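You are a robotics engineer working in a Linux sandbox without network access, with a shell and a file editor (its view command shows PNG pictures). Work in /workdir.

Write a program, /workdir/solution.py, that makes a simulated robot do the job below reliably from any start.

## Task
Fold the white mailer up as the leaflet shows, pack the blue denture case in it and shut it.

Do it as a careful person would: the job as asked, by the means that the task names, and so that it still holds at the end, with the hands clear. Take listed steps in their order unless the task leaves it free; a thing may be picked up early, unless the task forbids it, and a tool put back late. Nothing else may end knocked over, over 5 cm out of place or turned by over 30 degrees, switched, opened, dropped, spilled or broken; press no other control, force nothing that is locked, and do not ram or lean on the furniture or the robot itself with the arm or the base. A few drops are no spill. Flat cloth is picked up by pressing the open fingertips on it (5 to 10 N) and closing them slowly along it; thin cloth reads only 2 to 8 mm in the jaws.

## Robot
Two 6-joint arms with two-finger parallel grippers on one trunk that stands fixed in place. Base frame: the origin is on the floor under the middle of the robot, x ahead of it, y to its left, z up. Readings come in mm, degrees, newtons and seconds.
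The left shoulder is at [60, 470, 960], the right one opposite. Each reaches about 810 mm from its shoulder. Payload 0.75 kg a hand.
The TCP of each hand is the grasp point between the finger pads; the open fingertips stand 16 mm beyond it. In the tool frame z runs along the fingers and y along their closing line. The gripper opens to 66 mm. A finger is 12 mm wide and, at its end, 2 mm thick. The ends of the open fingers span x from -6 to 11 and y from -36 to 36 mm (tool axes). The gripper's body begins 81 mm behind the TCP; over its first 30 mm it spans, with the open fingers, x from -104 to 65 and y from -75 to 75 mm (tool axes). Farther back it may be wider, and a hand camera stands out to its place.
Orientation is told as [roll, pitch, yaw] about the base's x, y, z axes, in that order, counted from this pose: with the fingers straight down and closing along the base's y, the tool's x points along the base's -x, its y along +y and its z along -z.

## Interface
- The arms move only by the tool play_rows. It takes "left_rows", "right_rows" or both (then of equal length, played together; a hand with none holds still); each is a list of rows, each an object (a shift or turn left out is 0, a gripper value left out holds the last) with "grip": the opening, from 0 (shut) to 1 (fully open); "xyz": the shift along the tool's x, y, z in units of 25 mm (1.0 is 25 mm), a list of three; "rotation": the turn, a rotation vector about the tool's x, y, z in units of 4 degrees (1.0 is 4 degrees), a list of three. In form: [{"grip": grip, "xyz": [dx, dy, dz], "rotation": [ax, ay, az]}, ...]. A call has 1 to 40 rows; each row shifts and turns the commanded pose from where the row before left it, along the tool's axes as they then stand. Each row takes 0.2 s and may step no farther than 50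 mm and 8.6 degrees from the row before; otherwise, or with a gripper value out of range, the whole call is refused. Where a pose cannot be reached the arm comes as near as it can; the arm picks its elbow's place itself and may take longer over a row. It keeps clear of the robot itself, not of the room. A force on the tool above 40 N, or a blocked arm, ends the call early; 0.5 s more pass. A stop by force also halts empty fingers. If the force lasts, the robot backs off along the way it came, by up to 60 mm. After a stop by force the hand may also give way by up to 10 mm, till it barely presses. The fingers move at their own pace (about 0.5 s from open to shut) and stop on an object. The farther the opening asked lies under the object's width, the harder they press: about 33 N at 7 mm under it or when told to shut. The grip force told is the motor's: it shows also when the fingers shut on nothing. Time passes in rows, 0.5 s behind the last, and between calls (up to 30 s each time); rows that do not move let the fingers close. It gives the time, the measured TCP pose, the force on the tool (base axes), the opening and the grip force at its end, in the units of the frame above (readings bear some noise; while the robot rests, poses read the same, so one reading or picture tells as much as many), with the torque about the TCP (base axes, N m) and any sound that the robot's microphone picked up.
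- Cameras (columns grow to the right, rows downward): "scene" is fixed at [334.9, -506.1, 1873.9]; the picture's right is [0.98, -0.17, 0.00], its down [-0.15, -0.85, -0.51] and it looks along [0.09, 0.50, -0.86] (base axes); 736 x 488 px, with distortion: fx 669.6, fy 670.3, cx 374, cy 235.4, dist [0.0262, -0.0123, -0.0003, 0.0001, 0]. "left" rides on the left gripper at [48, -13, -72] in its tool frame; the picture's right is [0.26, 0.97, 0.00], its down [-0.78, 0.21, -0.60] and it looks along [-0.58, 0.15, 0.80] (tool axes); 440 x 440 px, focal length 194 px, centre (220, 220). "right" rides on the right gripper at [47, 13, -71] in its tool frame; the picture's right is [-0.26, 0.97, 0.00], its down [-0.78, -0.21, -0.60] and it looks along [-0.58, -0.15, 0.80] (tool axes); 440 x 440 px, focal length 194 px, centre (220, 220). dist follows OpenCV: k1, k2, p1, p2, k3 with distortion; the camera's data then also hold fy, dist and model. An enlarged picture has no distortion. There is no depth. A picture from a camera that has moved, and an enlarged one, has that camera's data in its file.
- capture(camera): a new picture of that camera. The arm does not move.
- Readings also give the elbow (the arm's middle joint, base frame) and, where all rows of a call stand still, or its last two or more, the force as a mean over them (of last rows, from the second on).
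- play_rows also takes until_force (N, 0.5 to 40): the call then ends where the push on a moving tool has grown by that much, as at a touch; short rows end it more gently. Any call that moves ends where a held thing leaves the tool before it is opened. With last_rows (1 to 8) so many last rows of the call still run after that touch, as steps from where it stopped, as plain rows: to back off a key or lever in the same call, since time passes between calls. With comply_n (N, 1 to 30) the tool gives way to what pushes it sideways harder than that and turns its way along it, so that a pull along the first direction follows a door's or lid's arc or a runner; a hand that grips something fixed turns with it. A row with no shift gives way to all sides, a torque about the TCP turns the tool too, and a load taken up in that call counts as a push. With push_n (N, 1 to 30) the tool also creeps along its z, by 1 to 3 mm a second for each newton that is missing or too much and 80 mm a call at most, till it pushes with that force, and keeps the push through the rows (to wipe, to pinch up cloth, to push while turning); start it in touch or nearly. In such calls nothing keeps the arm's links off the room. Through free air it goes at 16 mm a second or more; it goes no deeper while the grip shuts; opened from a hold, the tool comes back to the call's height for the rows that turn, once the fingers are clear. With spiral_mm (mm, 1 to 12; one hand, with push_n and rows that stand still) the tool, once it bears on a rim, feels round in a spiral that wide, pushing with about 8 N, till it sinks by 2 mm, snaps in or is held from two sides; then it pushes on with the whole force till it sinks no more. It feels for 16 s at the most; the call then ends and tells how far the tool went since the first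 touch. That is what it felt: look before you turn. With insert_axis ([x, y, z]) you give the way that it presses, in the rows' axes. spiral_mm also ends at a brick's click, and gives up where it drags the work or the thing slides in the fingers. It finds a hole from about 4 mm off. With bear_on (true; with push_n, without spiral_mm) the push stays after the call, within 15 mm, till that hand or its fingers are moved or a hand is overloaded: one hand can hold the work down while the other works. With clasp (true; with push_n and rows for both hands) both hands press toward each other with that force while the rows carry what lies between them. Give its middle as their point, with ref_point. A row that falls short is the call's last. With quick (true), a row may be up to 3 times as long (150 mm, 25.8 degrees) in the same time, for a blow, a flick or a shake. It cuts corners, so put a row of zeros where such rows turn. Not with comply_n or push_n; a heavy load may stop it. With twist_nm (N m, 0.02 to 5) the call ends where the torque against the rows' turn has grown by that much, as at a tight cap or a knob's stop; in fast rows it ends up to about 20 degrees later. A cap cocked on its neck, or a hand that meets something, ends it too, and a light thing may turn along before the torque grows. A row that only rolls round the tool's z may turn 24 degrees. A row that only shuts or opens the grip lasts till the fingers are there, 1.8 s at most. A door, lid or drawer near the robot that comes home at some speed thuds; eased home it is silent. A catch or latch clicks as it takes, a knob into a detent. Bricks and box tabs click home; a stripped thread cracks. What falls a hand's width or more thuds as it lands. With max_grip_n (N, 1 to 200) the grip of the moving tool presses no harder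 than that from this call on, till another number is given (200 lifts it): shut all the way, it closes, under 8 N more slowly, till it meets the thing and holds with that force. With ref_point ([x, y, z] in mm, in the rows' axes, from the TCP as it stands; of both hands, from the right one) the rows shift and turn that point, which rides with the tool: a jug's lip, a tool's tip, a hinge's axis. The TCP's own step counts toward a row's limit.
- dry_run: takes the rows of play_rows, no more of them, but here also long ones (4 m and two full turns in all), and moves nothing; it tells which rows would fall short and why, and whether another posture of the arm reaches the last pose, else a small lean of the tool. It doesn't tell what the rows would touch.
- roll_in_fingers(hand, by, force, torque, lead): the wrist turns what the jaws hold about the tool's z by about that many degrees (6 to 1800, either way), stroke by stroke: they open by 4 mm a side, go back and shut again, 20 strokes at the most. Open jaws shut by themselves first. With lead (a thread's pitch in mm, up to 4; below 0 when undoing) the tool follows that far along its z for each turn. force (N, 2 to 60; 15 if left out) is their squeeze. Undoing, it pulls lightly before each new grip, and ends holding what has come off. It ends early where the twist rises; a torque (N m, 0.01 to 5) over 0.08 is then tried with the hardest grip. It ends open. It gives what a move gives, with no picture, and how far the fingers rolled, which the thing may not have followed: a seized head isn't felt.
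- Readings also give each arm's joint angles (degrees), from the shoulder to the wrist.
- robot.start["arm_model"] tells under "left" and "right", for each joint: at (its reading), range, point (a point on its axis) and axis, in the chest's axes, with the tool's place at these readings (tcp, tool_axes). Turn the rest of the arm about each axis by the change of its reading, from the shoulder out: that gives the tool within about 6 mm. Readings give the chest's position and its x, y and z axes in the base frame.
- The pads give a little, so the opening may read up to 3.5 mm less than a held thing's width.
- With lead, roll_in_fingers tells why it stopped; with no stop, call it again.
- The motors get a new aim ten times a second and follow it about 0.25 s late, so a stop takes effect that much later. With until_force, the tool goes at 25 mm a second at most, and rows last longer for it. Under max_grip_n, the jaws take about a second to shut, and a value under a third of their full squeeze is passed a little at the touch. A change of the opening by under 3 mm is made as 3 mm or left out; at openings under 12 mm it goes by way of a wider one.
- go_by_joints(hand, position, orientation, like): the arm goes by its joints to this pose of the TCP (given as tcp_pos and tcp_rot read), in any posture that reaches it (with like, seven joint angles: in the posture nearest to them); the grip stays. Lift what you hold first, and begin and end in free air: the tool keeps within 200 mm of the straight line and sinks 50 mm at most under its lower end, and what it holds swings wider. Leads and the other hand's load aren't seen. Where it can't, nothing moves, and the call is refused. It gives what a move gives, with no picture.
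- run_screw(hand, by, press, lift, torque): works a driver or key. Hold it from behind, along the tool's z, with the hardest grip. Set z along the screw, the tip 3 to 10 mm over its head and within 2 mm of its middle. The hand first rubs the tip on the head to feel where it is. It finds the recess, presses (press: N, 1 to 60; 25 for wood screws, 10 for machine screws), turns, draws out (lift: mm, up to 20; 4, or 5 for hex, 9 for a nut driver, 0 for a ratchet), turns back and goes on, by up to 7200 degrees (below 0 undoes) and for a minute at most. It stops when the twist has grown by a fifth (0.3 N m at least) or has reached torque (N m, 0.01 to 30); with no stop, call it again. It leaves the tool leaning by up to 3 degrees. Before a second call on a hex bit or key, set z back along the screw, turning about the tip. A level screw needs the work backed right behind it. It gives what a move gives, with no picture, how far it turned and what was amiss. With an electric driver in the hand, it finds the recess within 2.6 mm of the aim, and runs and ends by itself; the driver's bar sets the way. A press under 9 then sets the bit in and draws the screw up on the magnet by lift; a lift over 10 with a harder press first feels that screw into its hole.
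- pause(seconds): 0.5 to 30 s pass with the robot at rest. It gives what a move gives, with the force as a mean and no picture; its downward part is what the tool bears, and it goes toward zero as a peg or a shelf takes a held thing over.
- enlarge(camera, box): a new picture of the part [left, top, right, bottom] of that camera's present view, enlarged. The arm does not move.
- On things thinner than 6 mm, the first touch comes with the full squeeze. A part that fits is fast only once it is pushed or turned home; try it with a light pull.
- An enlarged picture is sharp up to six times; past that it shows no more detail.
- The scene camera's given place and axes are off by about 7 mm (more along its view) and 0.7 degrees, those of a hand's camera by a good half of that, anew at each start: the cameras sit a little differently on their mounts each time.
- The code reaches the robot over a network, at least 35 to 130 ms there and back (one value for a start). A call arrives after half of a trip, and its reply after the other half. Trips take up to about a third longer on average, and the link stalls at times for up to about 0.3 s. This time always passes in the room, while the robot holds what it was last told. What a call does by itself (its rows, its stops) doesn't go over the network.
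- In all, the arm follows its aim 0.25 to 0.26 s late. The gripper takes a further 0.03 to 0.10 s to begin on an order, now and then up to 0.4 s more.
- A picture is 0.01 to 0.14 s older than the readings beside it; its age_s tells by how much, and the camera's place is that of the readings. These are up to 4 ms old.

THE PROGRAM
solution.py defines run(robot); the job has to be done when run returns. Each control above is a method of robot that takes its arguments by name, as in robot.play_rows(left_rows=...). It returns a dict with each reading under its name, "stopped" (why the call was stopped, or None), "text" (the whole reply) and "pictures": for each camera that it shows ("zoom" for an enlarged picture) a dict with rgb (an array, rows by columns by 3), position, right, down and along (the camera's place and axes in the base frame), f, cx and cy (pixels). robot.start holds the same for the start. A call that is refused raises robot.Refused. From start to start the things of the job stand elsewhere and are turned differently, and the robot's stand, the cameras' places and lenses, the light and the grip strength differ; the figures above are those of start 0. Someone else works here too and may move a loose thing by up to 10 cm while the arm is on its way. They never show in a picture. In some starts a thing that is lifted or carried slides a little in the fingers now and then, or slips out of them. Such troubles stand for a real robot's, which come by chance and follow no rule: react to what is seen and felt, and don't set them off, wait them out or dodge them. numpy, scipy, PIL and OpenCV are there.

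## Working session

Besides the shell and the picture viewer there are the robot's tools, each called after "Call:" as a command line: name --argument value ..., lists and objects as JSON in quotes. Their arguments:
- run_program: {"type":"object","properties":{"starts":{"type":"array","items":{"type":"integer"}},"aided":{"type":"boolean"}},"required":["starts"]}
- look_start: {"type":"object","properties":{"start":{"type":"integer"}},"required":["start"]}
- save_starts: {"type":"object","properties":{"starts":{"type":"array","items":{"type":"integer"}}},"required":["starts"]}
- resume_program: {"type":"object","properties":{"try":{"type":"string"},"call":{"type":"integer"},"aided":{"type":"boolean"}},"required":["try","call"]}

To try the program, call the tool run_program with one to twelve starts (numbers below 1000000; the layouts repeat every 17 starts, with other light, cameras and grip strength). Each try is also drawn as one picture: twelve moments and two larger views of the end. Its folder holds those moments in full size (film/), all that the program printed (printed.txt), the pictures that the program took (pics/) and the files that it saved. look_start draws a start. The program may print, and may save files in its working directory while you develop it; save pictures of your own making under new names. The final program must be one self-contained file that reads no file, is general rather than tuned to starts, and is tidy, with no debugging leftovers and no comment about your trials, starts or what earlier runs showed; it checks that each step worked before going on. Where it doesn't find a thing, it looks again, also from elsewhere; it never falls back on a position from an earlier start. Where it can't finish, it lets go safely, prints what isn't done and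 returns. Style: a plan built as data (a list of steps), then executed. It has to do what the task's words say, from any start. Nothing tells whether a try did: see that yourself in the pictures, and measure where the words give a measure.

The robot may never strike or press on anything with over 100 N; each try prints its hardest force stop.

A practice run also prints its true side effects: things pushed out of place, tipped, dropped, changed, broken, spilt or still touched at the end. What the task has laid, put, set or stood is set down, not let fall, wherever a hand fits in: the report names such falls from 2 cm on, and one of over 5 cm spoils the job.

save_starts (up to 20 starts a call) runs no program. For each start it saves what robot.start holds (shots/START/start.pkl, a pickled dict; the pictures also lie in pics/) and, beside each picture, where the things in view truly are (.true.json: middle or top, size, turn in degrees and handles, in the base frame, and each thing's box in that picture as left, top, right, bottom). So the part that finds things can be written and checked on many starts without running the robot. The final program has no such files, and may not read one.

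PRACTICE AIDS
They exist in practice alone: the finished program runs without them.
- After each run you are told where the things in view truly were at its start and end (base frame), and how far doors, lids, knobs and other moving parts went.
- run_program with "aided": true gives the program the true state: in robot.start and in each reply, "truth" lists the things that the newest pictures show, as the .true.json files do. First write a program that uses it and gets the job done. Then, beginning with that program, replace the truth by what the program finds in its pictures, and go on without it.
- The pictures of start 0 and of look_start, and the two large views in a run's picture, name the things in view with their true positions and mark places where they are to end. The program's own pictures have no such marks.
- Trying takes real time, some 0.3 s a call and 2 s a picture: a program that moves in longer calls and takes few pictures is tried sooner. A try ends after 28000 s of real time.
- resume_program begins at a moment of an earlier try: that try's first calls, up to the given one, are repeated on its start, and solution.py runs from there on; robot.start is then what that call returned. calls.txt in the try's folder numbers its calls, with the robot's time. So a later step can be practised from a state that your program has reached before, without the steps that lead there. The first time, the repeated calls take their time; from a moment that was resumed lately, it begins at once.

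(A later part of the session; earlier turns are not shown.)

```bash
cd /workdir && cat src/f_room.py && cat src/i_plan.py && cat mk.sh
```

```text
# ---------------------------------------------------------------- making room on the bench

EDGE_INSET = 70.0  # the floor's middle lies this far in when the front wall overhangs the edge
SLANT_YAW = -45.0  # so turned, the lid is toward the left hand and the front wall toward the right
WORK_INSET, WORK_YAW = 84.0, -80.0
CASE_RING = CASE_HULL[24:48:2] * (1, 1, 0)
BLANK_RING = RIM[::6]
DRAG_SPOTS = [(0, -20), (0, 80), (0, 175), (0, 228)] + [(s * x, y) for s in (-1, 1)
                                                        for x, y in ((105, 10), (165, 0), (45, 140), (88, 160), (98, 75))]


def between(a, b, count=8):
    return [blend(a, b, k / count) for k in range(count + 1)]


def in_reach(case, margin=0.0):
    """Whether the right hand can get at the case to slide it."""
    return np.linalg.norm((case[:3, 3] - SHOULDER["right"])[:2]) < 700 - margin


def touching(point, axes, opening=0.0):
    """The tool pose in which the lowest edge of the fingertips rests on a level surface at a point."""
    low = ((finger_edges(0, opening, np.zeros(1)) - TIP) @ axes.T)[:, 2].min()
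    return pose(axes, point - low * UP - axes @ TIP)


def best_pressing(hand, spots, turns, floor, tall=None, leans=(22, 34, 45, 53)):
    """The roomiest way for a hand to press along a row of spots while it turns with them: the room, and the tools."""
    best, radial = (-np.inf, None), bearing(spots[len(spots) // 2] - SHOULDER[hand]) - np.mean(turns)
    for lean in leans:
        for swing in (0, -25, 25, -50, 50):
            tools = [touching(spot, attitude(radial + swing + turned, lean, 0)) for spot, turned in zip(spots, turns)]
            postures = [easy_posture(hand, tool) for tool in tools]
            if all(q is not None for q in postures):
                least = min(room(hand, q, floor) for q in postures)
                if tall is not None:
                    least = min(least, min(hand_gap(tool, tall) for tool in tools) - 8)
                best = max(best, (min(least, 14) - 0.02 * (abs(swing) + lean), tools), key=lambda b: b[0])
        if best[0] > 11:
            break
    return best


class Room:
    """Where the bench ends and what else stands on it, and from that where the work is to be done."""

    def __init__(self, scene, edge, blank, case):
        self.edge, self.height = edge, edge[2, 3]
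        self.chart = chart = Chart(scene, self.height, 4.0)
        own = blank_cover(chart, [blank]).astype(np.uint8)
        shaded = np.vstack([CASE_HULL, CASE_HULL * (1.5, 1.35, 0)])
        cv2.fillConvexPoly(own, cv2.convexHull(chart.indices(
            scene.on_plane(scene.pixels(place(case, shaded)), self.height))), 1)
        steep = np.linalg.norm(cv2.GaussianBlur(chart.slope, (0, 0), 0.8), axis=2) > 0.05
        things = steep & (clearance(chart, own > 0) > 9) & (self.inset(chart.points) > 15) & (chart.cells[..., 0] > 270)
        self.free = clearance(chart, things & (clearance(chart, ~chart.seen) > 9))
        self.known = np.minimum(self.free, clearance(chart, ~chart.seen))
        self.overhang = max((edge @ level(along, EDGE_INSET, 0, 0) for along in np.arange(-900.0, 900.0, 5.0)),
                            key=lambda at: min(self.gap(self.free, at, BLANK_RING), 22) - 0.3 * abs(at[0, 3] - 370))
        slanting = abs(bearing(edge[:, 0]) - SLANT_YAW) < 25
        self.slant = self.overhang if slanting else level(MIDDLE[0] - 35, MIDDLE[1] - 35, self.height, SLANT_YAW)
        self.work = level(*MIDDLE, self.height, WORK_YAW)
        self.work[:3, 3] += edge[:3, 1] * max(0.0, WORK_INSET - self.inset(self.work[:3, 3]))

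    def inset(self, points):
        return place(inverse(self.edge), points)[..., 1]

    def free_round(self, blank, panels=PANELS):
        """Distances from the other things and from some flat panels of the mailer."""
        return np.minimum(self.free, clearance(self.chart, blank_cover(self.chart, [blank], panels)))

    def gap(self, distances, at, ring):
        return self.chart.at(distances, place(at, ring)).min()

    def crowding(self, distances, route, ring, wanted):
        """How much a thing that is slid along a route comes nearer to others than is wanted."""
        poses = [at for a, b in zip(route, route[1:]) for at in between(a, b)[1:]]
        return np.mean([max(0.0, wanted - self.gap(distances, at, ring)) ** 2 for at in poses])

    def route(self, distances, start, goal, ring, wanted):
        """Poses by which a thing is slid to a goal, round what is in its way."""
        chance, half = np.random.default_rng(0), blend(start, goal, 0.5)
        routes = [[start, goal]]
        if self.crowding(distances, routes[0], ring, wanted) > 4:
            routes += [[start, slid(half, chance.normal(0, (60, 60, 2 + gap(start, goal)[1] / 3))), goal] for _ in range(150)]

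        def cost(route):
            length = sum(np.dot(gap(a, b), (1, 2)) for a, b in zip(route, route[1:]))
            off_bench = max(0.0, 60 - min(self.inset(at[:3, 3]) for at in route))
            return length + 8 * self.crowding(distances, route, ring, wanted) + 20 * off_bench

        return min(routes, key=cost)

    def blank_route(self, blank, goal):
        return self.route(self.free, blank, goal, BLANK_RING, 14)

    def work_zone(self, blank):
        """Distances from all that the blank and the fingers will sweep over."""
        route = self.blank_route(blank, self.overhang) + [self.slant]
        swept = blank_cover(self.chart, [at for a, b in zip(route, route[1:]) for at in between(a, b)])
        flat = [name for name in PANELS if name.endswith(("floor", "outer", "top", "inner"))]
        swept |= blank_cover(self.chart, between(self.slant, self.work) + [slid(self.work, (90, 0, 0))], flat)
        return clearance(self.chart, swept)

    def case_stroke(self, start, goal, tall=None):
        """How best to slide the case from one pose to another: the room, the tools and the hand."""
        poses = between(start, goal, 2)
        spots = [at[:3, 3] + CASE_HEIGHT * UP for at in poses]
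        turns = [wrap(bearing(at[:, 0]) - bearing(start[:, 0])) for at in poses]
        return max(((*best_pressing(hand, spots, turns, self.height + CASE_HEIGHT + 3, tall, (22, 34, 45)), hand)
                    for hand in HANDS), key=lambda option: option[0])

    def case_places(self, case, distances, turns):
        """Poses near by where the case would stand free, each with its room."""
        near = (distances > 28) & (self.inset(self.chart.points) > 34) & (self.chart.cells[..., 0] > 300)
        near &= np.linalg.norm(self.chart.points - case[:3, 3], axis=2) < 330
        places = (pose(case[:3, :3] @ turn_z(turned), point) for point in self.chart.points[::2, ::2][near[::2, ::2]]
                  for turned in turns)
        return ((at, self.gap(distances, at, CASE_RING)) for at in places)

    def case_parking(self, case, blank):
        """Where to slide the case so that it is out of the way and can be fetched later; None if it cannot be slid so."""
        zone, now = self.work_zone(blank), self.free_round(blank)
        places = sorted(((sum(gap(case, at)) + 9 * max(0.0, 20 - spare) + 6 * max(0.0, 48 - self.inset(at[:3, 3])), at)
                         for at, spare in self.case_places(case, np.minimum(zone, self.known), (0, -15, 15, -30, 30))
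                         if spare > 6 and in_reach(at)), key=lambda p: p[0])
        options = []
        for cost, at in places[:400:2]:
            cost += 4 * self.crowding(now, [case, at], CASE_RING, 10)
            if not options or cost < min(options, key=lambda o: o[0])[0]:
                least = self.case_stroke(case, at)[0]
                options += [(cost + 25 * max(0.0, 6 - least), at)] * bool(least > 0)
        return min(options, key=lambda o: o[0])[1] if options else None

    def case_pull(self, case, distances, tall):
        """How a hand at full stretch best draws the case toward the right arm, by the middle or the near part of its top:
        the goal, the first tool and the hand; None if no hand can."""
        top, homeward = case[:3, 3] + CASE_HEIGHT * UP, (SHOULDER["right"] - case[:3, 3]) * (1, 1, 0)
        pulls = [far * turn_z(swing) @ unit(homeward) for far in (80, 45) for swing in range(-60, 61, 15)]
        costs = [np.linalg.norm(homeward - pull) + 3 * self.crowding(distances, [case, pose(position=pull) @ case], CASE_RING, 10)
                 for pull in pulls]
        for k, hand, share in product(np.argsort(costs), ("right", "left"), (0.0, 0.66)):
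            goal, inward = pose(position=pulls[k]) @ case, unit((SHOULDER[hand] - top) * (1, 1, 0))
            spot = top + share * max(CASE_RING @ case[:3, :3].T, key=lambda point: point @ inward)
            spots = [spot + 65 * inward + 78 * UP, spot, spot + pulls[k]]
            if costs[k] < np.linalg.norm(homeward) + 60 and self.inset(goal[:3, 3]) > 34:
                least, tools = best_pressing(hand, spots, np.zeros(3), self.height + 20, tall, (34, 45, 50, 54))
                if least > 0:
                    return goal, tools[1], hand
        return None

    def blank_stroke(self, blank, goal):
        """A stroke of both hands that takes the blank toward a goal: its end, and each hand's spot and tools."""
        for share in (1.0, 0.7, 0.5, 0.33, 0.2):
            poses = between(blank, blend(blank, goal, share), 4)
            tracks = {spot: np.array([place(at, (*spot, CARD)) for at in poses]) for spot in DRAG_SPOTS}
            tracks = {spot: track for spot, track in tracks.items() if self.inset(track).min() > 25}
            ways = {hand: {spot: best_pressing(hand, track, np.zeros(5), self.height + 15) for spot, track in tracks.items()}
                    for hand in HANDS}
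            pairs = [(min(ways["left"][a][0], ways["right"][b][0], ((tracks[a] - tracks[b])[:, 1].min() - 110) / 4)
                      + 0.01 * np.linalg.norm(np.subtract(a, b)), a, b) for a in tracks for b in tracks]
            if pairs and max(pairs)[0] > 6:
                spots = dict(zip(HANDS, max(pairs)[1:]))
                return poses[-1], {hand: (spot, ways[hand][spot][1][0][:3, :3]) for hand, spot in spots.items()}
        raise Failure("the hands cannot reach the blank")


# ---------------------------------------------------------------- getting to know the bench

def park_arms(bench):
    """Each arm gets the resting place from which it hides the least of the bench."""
    for hand, arm in bench.rig.arms.items():
        swings = (25, 10, -10, -30, -50) if hand == "right" else (25, 10, 0)
        options = [np.r_[arm.side * swing, arm.home[1:]] for swing in swings]
        arm.home = options[np.argmin([bench.eyes.hidden_share(hand, q, BENCH_HEIGHT) + 0.01 * k for k, q in enumerate(options)])]
        bench.rig.jump(hand, arm.home)


def locate_blank(bench):
    """Finds the mailer while it is flat; gives the number of the place where it lies."""
    for view in bench.lookouts():
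        lie = bench.eyes.find_blank(view)
        if lie is not None:
            return lie
    raise Failure("the flat mailer is not to be seen")


def locate_mailer(bench):
    """Finds the mailer in any state: near where it was, or else anywhere on the bench."""
    if bench.attempt(bench.look):
        return
    for view in bench.lookouts():
        places = Likeness(view).places(level(*MIDDLE, bench.box[2, 3], 0), bench.angles, 240.0, 180.0, 6.0)
        if any(bench.attempt(bench.look, at) for at in places[:2]):
            return
    raise Failure("the mailer is not to be seen")


def locate_case(bench):
    if bench.case_seen_at == bench.rig.calls:
        return
    for view in bench.lookouts():
        rough = None if view.on_hand else find_case(view, bench.box[2, 3])[0]
        if bench.see_case(view if rough is None else bench.eyes.close_up(place(rough, CASE_HULL), 70.0)):
            return
    raise Failure("the case is not to be seen")


def calibrate(bench, count):
    """Each hand looks at the flat blank from many sides; that tells how its joints and its camera truly stand."""
    eyes, rig = bench.eyes, bench.rig
    lie = locate_blank(bench)
    bench.box = eyes.lies[lie]
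    for hand in HANDS:
        for _ in range(3):
            sights = []
            for q in eyes.viewpoints(hand, eyes.lies[lie], count, len(eyes.sights)):
                rig.sweep(hand, q, 0)
                sights.append(Sight(hand, rig.arms[hand].reading, eyes.hand_view(hand), lie))
                eyes.measure(sights[-1])
            bench.rest(hand)
            sights, lie = [sight for sight in sights if sight.blank is not None], locate_blank(bench)
            eyes.sights += [sight for sight in sights if sight.lie == lie]
            if sum(sight.lie == lie and sight.hand == hand for sight in eyes.sights) >= 0.6 * count:
                break
        else:
            raise Failure(f"the {hand} hand's camera does not find the mailer")
    if eyes.adjust() > 2.0:
        raise Failure("the cameras do not agree")
    eyes.place_scene()
    bench.box = eyes.lies[lie]


def survey(bench):
    eyes = bench.eyes
    for sight in eyes.sights:
        sight.view.frame = eyes.lies[sight.lie] @ inverse(sight.blank)
    locate_case(bench)
    scene = eyes.overview()
    edge = find_bench_edge([sight.view for sight in eyes.sights] + [scene], bench.box)
    if edge is None:
        raise Failure("the bench's edge is not to be seen")
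    bench.room = Room(scene, edge, bench.box, bench.case)


# ---------------------------------------------------------------- checking the steps

def case_is_clear(bench):
    locate_case(bench)
    return bench.room.gap(bench.room.work_zone(bench.box), bench.case, CASE_RING) > 3 and in_reach(bench.case, -12)


def overhangs(bench):
    off = inverse(bench.room.overhang) @ bench.box
    return abs(off[0, 3]) < 18 and abs(off[1, 3]) < 7 and abs(bearing(off[:, 0])) < 4.5


def is_near(bench, goal, far, turned):
    return (np.array(gap(bench.box, goal)) < (far, turned)).all()


def is_aslant(bench):
    return is_near(bench, bench.room.slant, 32, 9)


def is_at_work(bench):
    """Once the lid hangs over the front wall, the mailer stays where it is."""
    return is_near(bench, bench.room.work, 15, 7) or bench.angles["lid"] > 20


def folded(least, *creases):
    def check(bench, *_):
        return all(bench.angles[crease] > least for crease in creases)
    return check


def side_is_home(bench, hand):
    return is_locked(bench.angles, hand) and hand in bench.pressed


def is_packed(bench):
    locate_case(bench)
    return bench.in_box(bench.case)


def lies_within(*half_size):
    def check(bench):
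        return is_packed(bench) and (np.abs(place(inverse(bench.box) @ bench.case, CASE_RING)[:, :2] - CASE_MIDDLE) < half_size).all()
    return check


def tuck_is_ready(bench):
    """Folding the tuck also bends the lid back, which the wings need to pass over the side walls."""
    return folded(52, "tuck")(bench) and bench.angles["lid"] < -2


def is_shut(bench):
    return bench.angles["lid"] > 86 and bench.angles["tuck"] > 70


# ---------------------------------------------------------------- the plan

@dataclass
class Step:
    """Something to do until its check holds; a step with no check is done once it has run through.
    The steps that it needs are checked before each try, and done again if need be; twice over, as one may undo another."""
    name: str
    act: object
    check: object = None
    arguments: tuple = ()
    needs: tuple = ()
    tries: int = 4


CLEAR = Step("slide the case out of the way", clear_case, case_is_clear)
OVERHANG = Step("slide the mailer to the bench's edge", lambda bench: slide_blank(bench, bench.room.overhang), overhangs,
                needs=(CLEAR,), tries=8)
ASLANT = Step("turn the lid toward the left hand", lambda bench: carry_to(bench, bench.room.slant), is_aslant)
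AT_WORK = Step("set the mailer between the hands", lambda bench: carry_to(bench, bench.room.work), is_at_work)
PACKED = Step("pack the case", pack_case, is_packed, needs=(AT_WORK,), tries=12)
TUCK = Step("fold the tuck", fold_tuck, tuck_is_ready, needs=(AT_WORK,))
ALONG = Step("turn the case along the box", turn_case, lies_within(56, 38), needs=(PACKED, AT_WORK), tries=6)
CLEAR_OF_FLAPS = replace(ALONG, check=lies_within(60, 41))

PLAN = [
    Step("park the arms", park_arms),
    Step("calibrate on the flat mailer", calibrate, None, (11,)),
    Step("survey the bench", survey),
    CLEAR,
    OVERHANG,
    Step("calibrate at the place of work", calibrate, None, (6,)),
    Step("fold the front wall up", fold_front, folded(70, "front"), needs=(CLEAR, OVERHANG)),
    Step("raise the back wall", raise_back, folded(30, "back"), needs=(ASLANT,)),
    Step("fold the back wall up", fold_back, folded(72, "back"), needs=(ASLANT,)),
    AT_WORK,
    Step("fold the left ears in", fold_ears, folded(72, "left back ear", "left front ear"), ("left",), (AT_WORK,)),
    Step("fold the right ears in", fold_ears, folded(72, "right back ear", "right front ear"), ("right",), (AT_WORK,)),
    Step("roll the left wall over its ears", fold_side, side_is_home, ("left",), (AT_WORK,)),
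    Step("roll the right wall over its ears", fold_side, side_is_home, ("right",), (AT_WORK,)),
    TUCK,
    PACKED,
    ALONG,
    Step("fold the left wing", fold_wing, folded(70, "left wing"), ("left",), (AT_WORK, TUCK, CLEAR_OF_FLAPS)),
    Step("fold the right wing", fold_wing, folded(70, "right wing"), ("right",), (AT_WORK, TUCK, CLEAR_OF_FLAPS)),
    Step("shut the lid", shut_lid, is_shut, needs=(AT_WORK,)),
]


def free_hand(bench, hand):
    """Lets go and draws the hand back the way it points. If the mailer comes along, it is put back for another try."""
    rig, arm = bench.rig, bench.rig.arms[hand]
    tool, back = arm.tool, bench.backward(arm.tool)
    holding = arm.opening < arm.width - 1.5
    for opening in (min(63, arm.width + 14) if holding else arm.width, 0, 12, 66):
        bench.attempt(rig.move, hand, Way(tool), Way(tool, opening=opening), Way(tool), max_grip_n=200)
        seen = bench.attempt(bench.look)
        bench.attempt(bench.withdraw, hand, [35 * back], rest=False)
        if not seen or bench.attempt(bench.confirm, 14):
            break
        bench.attempt(rig.move, hand, Way(tool, pace=12.0))
    for offsets in ([25 * back, 40 * back + (0, 0, 40)], [(0, 0, 70)]):
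        if bench.attempt(bench.withdraw, hand, offsets, rest=False):
            break


def let_go(bench):
    """Puts back what is carried, frees the hands, the one that holds the mailer down last, and takes them to rest."""
    if bench.taken_from is not None and holds_case(bench, "right"):
        bench.attempt(put_case_back, bench)
    bench.taken_from, springing = None, list(bench.unsure)
    for hand in sorted(bench.busy, key=lambda hand: bench.rig.arms[hand].force[2]):
        free_hand(bench, hand)
    bench.busy, bench.unsure = set(), springing
    for hand, arm in bench.rig.arms.items():
        bench.attempt(bench.rest, hand)
        bench.attempt(bench.rig.jump, hand, arm.home)


def is_done(bench, step):
    locate_mailer(bench)
    return step.check(bench, *step.arguments)


def carry_out(bench, step):
    """Does a step, and again where it has not worked; gives None or what went wrong last."""
    trouble = None
    for tries in range(step.tries + 1):
        try:
            if step.check and is_done(bench, step):
                return None
            if tries < step.tries:
                for need in 2 * step.needs:
                    if carry_out(bench, need):
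                        return "could not " + need.name
                step.act(bench, *step.arguments)
                if not step.check:
                    return None
                trouble = "it did not hold"
        except bench.troubles as error:
            trouble = str(error)
            print(f"{step.name}: {trouble}")
            let_go(bench)
    return trouble


def run(robot):
    bench = Bench(robot)
    for index, step in enumerate(PLAN):
        trouble = carry_out(bench, step)
        if trouble:
            print(f"Stopped ({trouble}). Not done: " + "; ".join(rest.name for rest in PLAN[index:]) + ".")
            return
    print("The mailer is folded, packed and shut.")
#!/bin/bash
# mk.sh "python settings" [RUN STEP]
cat src/[a-y]*.py dev/har.py > solution.py
echo "$1" >> solution.py
if [ -n "$2" ]; then python3 - "$2" "$3" <<'P'
import sys,pickle,base64,glob
d=glob.glob('runs/'+sys.argv[1]+'*')[0]; n,b=pickle.load(open(d+'/log.pkl','rb'))['snaps'][int(sys.argv[2])]
open('solution.py','a').write(f"RESUME=({sys.argv[2]},{base64.b64encode(b)!r})\n"); print('resume',d,'call',n,len(b))
P
fi
python3 -m py_compile solution.py && rm -rf __pycache__
```

```bash
cd /workdir && cat src/c_arm.py && cat src/g_job.py
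```

```text
# ---------------------------------------------------------------- moving the arms

SAG = np.array([0.0, 0.15, 0.15, 1.0, 0.6, 0.0])  # degrees per N m of the arm's own weight
STIFFNESS = np.radians([43.0, 265.0, 227.0, 10.0, 37.0, 10.0])  # N m per degree
STICTION = np.array([0.21, 0.15, 0.3, 0.13, 0.1, 0.28])  # degrees
STICTION_PER_LOAD = np.array([0.0, 0.068, 0.0, 0.0, 0.0, 0.0])
ROW_MM, ROW_DEGREES, MOST_ROWS = 48.0, 8.3, 40
NO_PUSH, NO_AID = np.zeros(3), np.zeros(6)


class Failure(Exception):
    """A step could not be done."""


class Slip(Failure):
    """Something has left the fingers."""


@dataclass
class Way:
    """A pose on a hand's way, the force that its fingertip is to exert there and the pace of getting there."""
    tool: np.ndarray
    push: np.ndarray = field(default_factory=lambda: NO_PUSH)
    pace: float = 25.0
    opening: float = None
    aid: np.ndarray = field(default_factory=lambda: NO_AID)


class Arm:
    """One arm: its readings, its commanded pose, and how its soft joints lag behind their command."""

    def __init__(self, hand, reply):
        self.hand = hand
        self.side = -1 if hand == "left" else 1
        self.offsets = np.zeros(6)
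        self.read(reply)
        self.goal = self.joints
        self.command = forward(hand, self.reading)
        self.trim = np.zeros(6)
        self.sense = np.zeros(6)
        self.load = NO_AID
        self.point = TIP
        self.opening = 66.0
        self.home = np.array([25.0 * self.side, -22.0, 112.0, 0.0, 75.0, 0.0])

    def read(self, reply):
        a, s = reply[self.hand + "_joint angles"], self.side
        coarse = np.array([s * a[0], a[1], a[3], s * a[4], a[5], s * a[6]])
        fine = nearest_posture(self.hand, read_pose(reply, self.hand), coarse)
        self.reading = (coarse + fine) / 2 if fine is not None and np.abs(fine - coarse).max() < 0.2 else coarse
        self.width = reply[self.hand + "_grip_width"]
        self.force = np.array(reply[self.hand + "_contact_force"])

    @property
    def joints(self):
        return self.reading + self.offsets

    @property
    def tool(self):
        return forward(self.hand, self.joints)

    @property
    def aimed(self):
        return forward(self.hand, self.goal)

    def correct(self, offsets):
        """Take up a better knowledge of how the joints stand against their readings."""
        self.goal, self.offsets = self.goal + offsets - self.offsets, offsets

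    def restart(self, moving):
        """After a stop the command is the measured pose; an arm that was moving goes on from there."""
        self.command = forward(self.hand, self.reading)
        if moving:
            self.goal, self.load, self.trim = self.joints, NO_AID, np.zeros(6)

    def told_joints(self, q):
        s = self.side
        return [float(v) for v in (s * q[0], q[1], 0.0, q[2], s * q[3], q[4], s * q[5])]

    def order(self, q, load=NO_AID):
        """The joint command under which the arm rests at q, with its joints wound up by a load."""
        weight = gravity_torques(self.hand, q)
        lag = SAG * weight - self.sense * (STICTION + STICTION_PER_LOAD * np.abs(weight))
        return np.clip(q - self.offsets - lag + load, JOINT_LOW + 0.3, JOINT_HIGH - 0.3)

    def levers(self, q):
        """How the working point moves with each joint, in metres for a radian."""
        tool, points, axes = chain(self.hand, q)
        return np.cross(axes, place(tool, self.point) - points) / 1000.0

    def stiffness(self):
        """Newtons for each millimetre that the working point is pushed aside."""
        levers = self.levers(self.goal)
        return np.linalg.inv(1000.0 * levers.T @ (levers * np.radians(1.0) / STIFFNESS[:, None]))

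    def miss(self):
        return place(self.aimed, self.point) - place(self.tool, self.point)

    def trace(self, ways):
        """Joint postures, loads and openings along a way, one for each row."""
        out, q, tool, load = [], self.goal, self.aimed, self.load
        for way in ways:
            far, turned = gap(tool, way.tool)
            count = int(max(1, np.ceil(far / way.pace - 0.01), np.ceil(turned / 6.0)))
            for k in range(1, count + 1):
                q = nearest_posture(self.hand, within_reach(self.hand, blend(tool, way.tool, k / count), self.point), q)
                if q is None or (q < JOINT_LOW).any() or (q > JOINT_HIGH).any():
                    raise Failure(f"the {self.hand} arm cannot follow its way")
                wanted = self.levers(q) @ way.push / STIFFNESS + way.aid
                out.append((q, load + (wanted - load) * k / count, way.opening))
            tool, load = way.tool, wanted
        return out

    def sweep(self, q, opening=None, lift=0.0):
        """A trace straight through joint space, raised where the fingers would dip, and arched by some lift."""
        start, end = self.aimed, forward(self.hand, q)
        far, turned = gap(start, end)
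        self.trim = np.zeros(6)
        count = int(max(1, np.ceil((far + 2 * lift) / 36.0), np.ceil(turned / 7.0), np.ceil(np.abs(q - self.goal).max() / 7.0)))
        out = []
        for share in np.arange(1, count + 1) / count:
            between = self.goal + (q - self.goal) * share
            tip = place(forward(self.hand, between), TIP)
            dip = (1 - share) * place(start, TIP)[2] + share * place(end, TIP)[2] - tip[2]
            rise = max(dip, 0.0) + lift * max(np.sin(np.pi * share), 0.0) ** 0.7
            between[1] -= np.degrees(rise / np.linalg.norm((tip - SHOULDER[self.hand])[:2]))
            out.append((between, NO_AID, opening))
        return out

    def rows(self, trace):
        """Rows that take the arm along a trace; the arm's state is moved on to its end."""
        rows = []
        for q, load, opening in trace:
            self.sense = np.where(np.abs(q - self.goal) > 0.04, np.sign(q - self.goal), self.sense)
            self.goal, self.load = q, load
            start, end = self.command, forward(self.hand, self.order(q, load))
            end = pose(from_rotation_vector(self.trim[3:]) @ end[:3, :3], end[:3, 3] + self.trim[:3])
            far, turned = gap(start, end)
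            count = int(max(1, np.ceil(far / ROW_MM), np.ceil(turned / ROW_DEGREES)))
            for k in range(1, count + 1):
                target = blend(start, end, k / count)
                step = inverse(self.command) @ target
                rows.append({"xyz": [float(v) for v in step[:3, 3] / 25.0],
                             "rotation": [float(v) for v in rotation_vector(step[:3, :3]) / 4.0]})
                self.command = target
            if opening is not None:
                self.opening = opening
                rows[-count]["grip"] = float(np.clip(opening / 66.0, 0.0, 1.0))
        return rows


class Rig:
    """Both arms."""

    def __init__(self, robot):
        self.robot = robot
        self.arms = {hand: Arm(hand, robot.start) for hand in HANDS}
        self.calls = self.clicks = 0

    def take(self, reply):
        self.calls += 1
        self.clicks += "click" in reply["text"]
        for arm in self.arms.values():
            arm.read(reply)
        return reply

    def play(self, traces, **options):
        rows = {hand: self.arms[hand].rows(trace) for hand, trace in traces.items()}
        length = max(len(r) for r in rows.values())
        for first in range(0, length, MOST_ROWS):
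            part = {hand + "_rows": (r + [{"xyz": [0, 0, 0]}] * (length - len(r)))[first:first + MOST_ROWS]
                    for hand, r in rows.items()}
            reply = self.take(self.robot.play_rows(**part, **options))
            if reply["stopped"] or "out of reach" in reply["text"]:
                for hand in HANDS if reply["stopped"] else traces:
                    self.arms[hand].restart(hand in traces)
                if "held thing left" in reply["text"]:
                    self.take(self.robot.pause(seconds=1.0))
                    raise Slip("a thing has slipped from the fingers")
                raise Failure("an arm was stopped on its way")

    def move(self, hand, *ways, **options):
        self.play({hand: self.arms[hand].trace(ways)}, **options)

    def sweep(self, hand, q, opening=None):
        self.play({hand: self.arms[hand].sweep(q, opening)})

    def follow(self, hand, ways, every=2, most=5.0):
        self.follow_together({hand: ways}, every, most)

    def follow_together(self, ways, every=2, most=5.0):
        """Go along ways against a resistance, helping each joint that lags with up to the most force.
        What only lay between open fingers may leave them on the way."""
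        aids, count = dict.fromkeys(ways, NO_AID), len(next(iter(ways.values())))
        for first in [*range(0, count, every), count - 1]:
            part = {hand: [replace(way, aid=aids[hand]) for way in ways[hand][first:first + every]] for hand in ways}
            try:
                self.play({hand: self.arms[hand].trace(part[hand]) for hand in ways})
            except Slip:
                if any(self.arms[hand].opening == 0 for hand in ways):
                    raise
                self.play({hand: arm.trace(part[hand][-1:]) if hand in ways else [(arm.goal, arm.load, None)]
                           for hand, arm in self.arms.items()})
            for hand in ways:
                arm = self.arms[hand]
                bound = most * np.maximum(np.linalg.norm(arm.levers(arm.goal), axis=1), 0.03) / STIFFNESS
                aids[hand] = np.clip(aids[hand] + 0.7 * (arm.goal - arm.joints), -bound, bound)

    def lean(self, hand, tool, force):
        """Come into touch and bear on, without sliding aside; gives the force that keeps it from sliding."""
        arm, extra = self.arms[hand], NO_PUSH
        self.move(hand, Way(tool, pace=4.0), Way(tool, 0.3 * force))
        level = np.array([1.0, 1.0, 0.0])
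        first = arm.miss()
        for share in (0.65, 1.0, 1.0, 1.0):
            self.move(hand, Way(tool, share * force + extra), Way(tool, share * force + extra))
            slid = (arm.miss() - first) * level
            if share == 1.0 and np.linalg.norm(slid) < 1.5:
                break
            extra = limited(extra + 0.7 * level * (arm.stiffness() @ slid), 4.0)
        return extra

    def settle(self, hand):
        """In free air, trim the command until the fingertip is where it is meant to be."""
        arm = self.arms[hand]
        for within in (0.8, 1.5, 2.2, 3.5):
            if np.linalg.norm(arm.miss()) < within:
                break
            miss = arm.goal - arm.joints
            off = np.abs(miss) > 0.06
            short, aimed = forward(hand, arm.goal - miss * off), arm.aimed
            arm.trim = arm.trim + np.r_[aimed[:3, 3] - short[:3, 3], rotation_vector(aimed[:3, :3] @ short[:3, :3].T)]
            arm.sense = np.where(off, np.sign(miss), arm.sense)
            self.play({hand: [(arm.goal, arm.load, None)]})

    def jump(self, hand, q):
        """Go by joints, through free air."""
        arm = self.arms[hand]
        arm.trim, arm.sense = np.zeros(6), np.sign(q - arm.joints)
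        order = arm.order(q)
        target = forward(hand, order)
        self.take(self.robot.go_by_joints(hand=hand, position=[float(v) for v in target[:3, 3]],
                                          orientation=[float(v) for v in told_angles(target)],
                                          like=arm.told_joints(order)))
        arm.command, arm.goal, arm.load = target, q, NO_AID


# ---------------------------------------------------------------- handling the mailer

SIDE = {"left": -1, "right": 1}
OTHER = {"left": "right", "right": "left"}


def sided(vector, hand):
    """A point or offset that is given for the mailer's right side, on either side."""
    return np.array([SIDE[hand] * vector[0], *vector[1:]], float)


def sided_attitude(angles, hand):
    heading, lean, roll = angles
    return (heading, lean, roll) if hand == "right" else (180 - heading, lean, -roll)


def part_way(a, b, share):
    return tuple(np.add(a, share * np.subtract(b, a)))


def raised(tool, height):
    return pose(tool[:3, :3], tool[:3, 3] + height * UP)


@dataclass
class Key:
    """A moment of a fold: the creases' angles, the tool's attitude, opening and push, and how far its tip has slid."""
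    angles: tuple
    attitude: tuple
    opening: float = 0.0
    force: float = 0.0
    slide: float = 0.0


def between_keys(keys, step=9.0):
    out = [keys[0]]
    for a, b in zip(keys, keys[1:]):
        count = int(np.ceil(max(1, np.abs(np.subtract(b.angles, a.angles)).sum() / step, abs(b.slide - a.slide) / 5,
                                abs(b.opening - a.opening) / 22)))
        for share in np.arange(1, count + 1) / count:
            out.append(Key(*(np.add(u, np.subtract(v, u) * share) for u, v in zip(vars(a).values(), vars(b).values()))))
    return out


class Bench:
    """The arms at work, with what is known of the mailer's place, its creases and the case."""

    def __init__(self, robot):
        self.rig = Rig(robot)
        self.eyes = Eyes(self.rig)
        self.troubles = (Failure, robot.Refused)
        self.room = self.box = self.case = None
        self.angles = dict.fromkeys(CREASES, 0.0)
        self.bent, self.unsure = set(), []
        self.seen_at = self.case_seen_at = None
        self.busy, self.taken_from = set(), None
        self.pressed, self.clicks_before = set(), dict.fromkeys(HANDS, 0)

    def attempt(self, action, *arguments, **options):
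        """Whether an action runs through."""
        try:
            action(*arguments, **options)
        except self.troubles:
            return False
        return True

    # -------- looking

    def expect(self, angles):
        """Notes where some creases are about to go; the next look seeks them over their whole range."""
        self.angles = {**self.angles, **angles}
        self.bent.update(angles)
        self.unsure += [name for name in angles if name not in self.unsure and not name.endswith(("top", "inner"))]

    def look(self, near=None):
        """Measures the mailer's place and its creases anew, unless the arms have rested since the last look.
        At another place than its last one, more of it has to show."""
        if self.seen_at != self.rig.calls:
            guess = self.box if near is None else near
            guess = level(*guess[:2, 3], self.eyes.lies[-1][2, 3], bearing(guess[:, 0]))
            box, angles, shown = self.eyes.track(guess, self.angles, self.unsure)
            if shown < (0.25 if near is None else 0.36):
                raise Failure("the mailer is not to be seen")
            self.box, self.angles = box, {name: angles[name] if name in self.bent else 0.0 for name in CREASES}
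            self.unsure, self.seen_at = [], self.rig.calls

    def lookouts(self):
        """Pictures of the bench: from the scene camera, and then from the hands' cameras here and there."""
        yield self.eyes.overview()
        for hand, swing in (("right", 35), ("right", 12), ("right", 58), ("left", -35), ("left", -12)):
            self.sweep(hand, np.array([swing, 5.0, 85.0, 0.0, 85.0, 0.0]), 66)
            view = self.eyes.hand_view(hand)
            self.rest(hand)
            yield view

    def confirm(self, within=4.5):
        """The mailer must still be where the hands take it to be."""
        box = self.box
        self.look()
        far, turned = gap(box, self.box)
        if far > within or turned > within / 1.5:
            raise Failure("the mailer has been moved")
        self.box = box

    def in_box(self, case):
        return (np.abs(place(inverse(self.box), case[:3, 3])[:2]) < (FLOOR_X, FLOOR_Y)).all()

    def see_case(self, view):
        """Measures the case's place in a picture; false if it is not plainly in view."""
        def hidden(points):
            return hidden_by_panels(frames_of(self.box, self.angles), points, view.frame[:3, 3])[1:].any(0)

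        case, miss = find_case(view, self.box[2, 3], hidden)
        if case is not None and self.in_box(case):
            case, miss = find_case(view, self.box[2, 3] + CARD, hidden, 1.8)
        if miss < 3.5:
            self.case, self.case_seen_at = case, self.rig.calls
        return miss < 3.5

    # -------- poses

    def at(self, point, axes, tip=TIP):
        """The tool pose that puts a fingertip at a point; point and axes are in the mailer frame."""
        return self.box @ pose(axes, np.asarray(point, float) - axes @ tip)

    def resting(self, point, angles, opening=0.0):
        return self.box @ touching(np.array(point, float), attitude(*angles), opening)

    def shifted(self, tool, offset):
        return pose(tool[:3, :3], tool[:3, 3] + self.box[:3, :3] @ offset)

    def backward(self, tool):
        return -self.box[:3, :3].T @ tool[:3, 2]

    def frame(self, panel, **angles):
        return panel_frames({**self.angles, **angles})[panel]

    def touch(self, panel, spot, angles, key, finger):
        """The way point at which a finger just touches a panel's outer face, with its tip over a spot of it."""
        frame = self.frame(panel, **angles)
        axes, tip = attitude(*key.attitude), fingertip(finger, key.opening)
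        flat = (finger_edges(finger, key.opening) - tip) @ axes.T @ frame[:3, :3] + (*spot, 0.0)
        depth = flat[inside_outline(PANELS[panel][3], flat), 2].max()
        return Way(self.at(place(frame, (*spot, -depth)), axes, tip), key.force * self.box[:3, :3] @ frame[:3, 2],
                   pace=12.0, opening=key.opening)

    def arc(self, panel, spot, creases, keys, finger=0, sliding=None):
        """Way points for bending a panel; unless told otherwise, the tip slides away from its crease."""
        sliding = np.array(sliding or PANELS[panel][2])
        return [self.touch(panel, spot + key.slide * sliding, dict(zip(creases, key.angles)), key, finger)
                for key in between_keys(keys)]

    def on_front_wall(self, x, angle, sway, roll, radius=26.0):
        """The tool pose for holding the front wall from above, swayed in the wall's plane."""
        frame = self.frame("front", front=angle)
        along = frame[:3, :3] @ (np.sin(np.radians(sway)), np.cos(np.radians(sway)), 0.0)
        return self.at(place(frame, (x, -FLOOR_Y - radius, CARD / 2)), aim(along, roll * frame[:3, 2]))

    def tipped(self, axis, pivot, degrees):
        r = turn(unit(axis), degrees)
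        return self.box @ pose(r, pivot - r @ pivot)

    # -------- moves

    def wait(self, seconds):
        self.rig.take(self.rig.robot.pause(seconds=seconds))

    def sweep(self, hand, q, opening=None):
        """Through free air to a posture, in as low an arch as keeps clear of the mailer."""
        if self.box is None:
            return self.rig.sweep(hand, q, opening)
        arm, points = self.rig.arms[hand], box_points(self.box, self.angles)
        width = max(arm.width, opening or 0.0)

        def spare(joints):
            links = arm_points(hand, joints)[1][:4, None]
            return min(hand_gap(forward(hand, joints), points, width), np.linalg.norm(links - points, axis=2).min() - ARM_RADIUS)

        wanted = min(22.0, spare(arm.goal) - 2, spare(q) - 2)
        traces = [arm.sweep(q, opening, lift) for lift in (0, 30, 60, 100, 150)]
        self.rig.play({hand: max(traces, key=lambda trace: min(wanted, *(spare(row[0]) for row in trace)))})

    def travel(self, hand, tool, opening=None, tip=TIP):
        """Through free air to a pose."""
        q = easy_posture(hand, within_reach(hand, tool, tip))
        if q is None:
            raise Failure(f"the {hand} arm cannot reach its work")
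        self.rig.arms[hand].point = tip
        self.sweep(hand, q, opening)

    def approach(self, hand, tool, offsets, opening, tip=TIP, check=None):
        """Come up to a pose by way of places beside it, and stop exactly at the last of them."""
        stops = [self.shifted(tool, offset) for offset in offsets]
        self.travel(hand, stops[0], opening, tip)
        if check or not self.busy:
            (check or self.confirm)()
        self.busy.add(hand)
        self.rig.move(hand, *(Way(stop) for stop in stops[1:]))
        if np.linalg.norm(self.rig.arms[hand].miss()) > 14:
            raise Failure(f"something is in the {hand} hand's way")
        self.rig.settle(hand)

    def withdraw(self, hand, offsets, rest=True):
        start = self.rig.arms[hand].aimed
        self.rig.move(hand, *(Way(self.shifted(start, offset), pace=20.0) for offset in offsets))
        self.busy.discard(hand)
        if rest:
            self.rest(hand)

    def rest(self, hand):
        self.sweep(hand, self.rig.arms[hand].home)

    def press(self, hand, tool, force, opening=0.0, check=None):
        """Set the fingertips down on something flat."""
        back = self.backward(tool)
        self.approach(hand, tool, [90 * back + (0, 0, 20), 8 * back], opening, check=check)
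        self.rig.move(hand, Way(tool, pace=5.0), Way(tool, -force * UP))

    def unpress(self, hand, rest=True):
        self.withdraw(hand, [(0, 0, 0), (0, 0, 5), 90 * self.backward(self.rig.arms[hand].aimed) + (0, 0, 20)], rest)

    def grip(self, hand, tool, opening=26.0, back=80.0):
        away = self.backward(tool)
        self.approach(hand, tool, [(back + 30) * away, 12 * away], opening)
        self.rig.move(hand, Way(tool, pace=8.0))
        self.rig.move(hand, Way(tool, opening=0.0), Way(tool), Way(tool))

    def ungrip(self, hand, opening=24.0, back=100.0, rest=True):
        tool = self.rig.arms[hand].aimed
        self.rig.move(hand, Way(tool), Way(tool, opening=opening), Way(tool))
        self.withdraw(hand, [back * self.backward(tool)], rest)

    def bear(self, hand, force):
        self.rig.move(hand, Way(self.rig.arms[hand].aimed, -force * UP))

    def carry(self, hand, boxes, share=1.0):
        """Take the held mailer through some poses; the hand makes only a share of their turn."""
        tool = self.rig.arms[hand].aimed
        ends = [box @ inverse(self.box) @ tool for box in boxes]
        self.rig.move(hand, *(Way(pose(blend(tool, end, share)[:3, :3], end[:3, 3]), pace=20.0) for end in ends))
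        self.box = boxes[-1]
```

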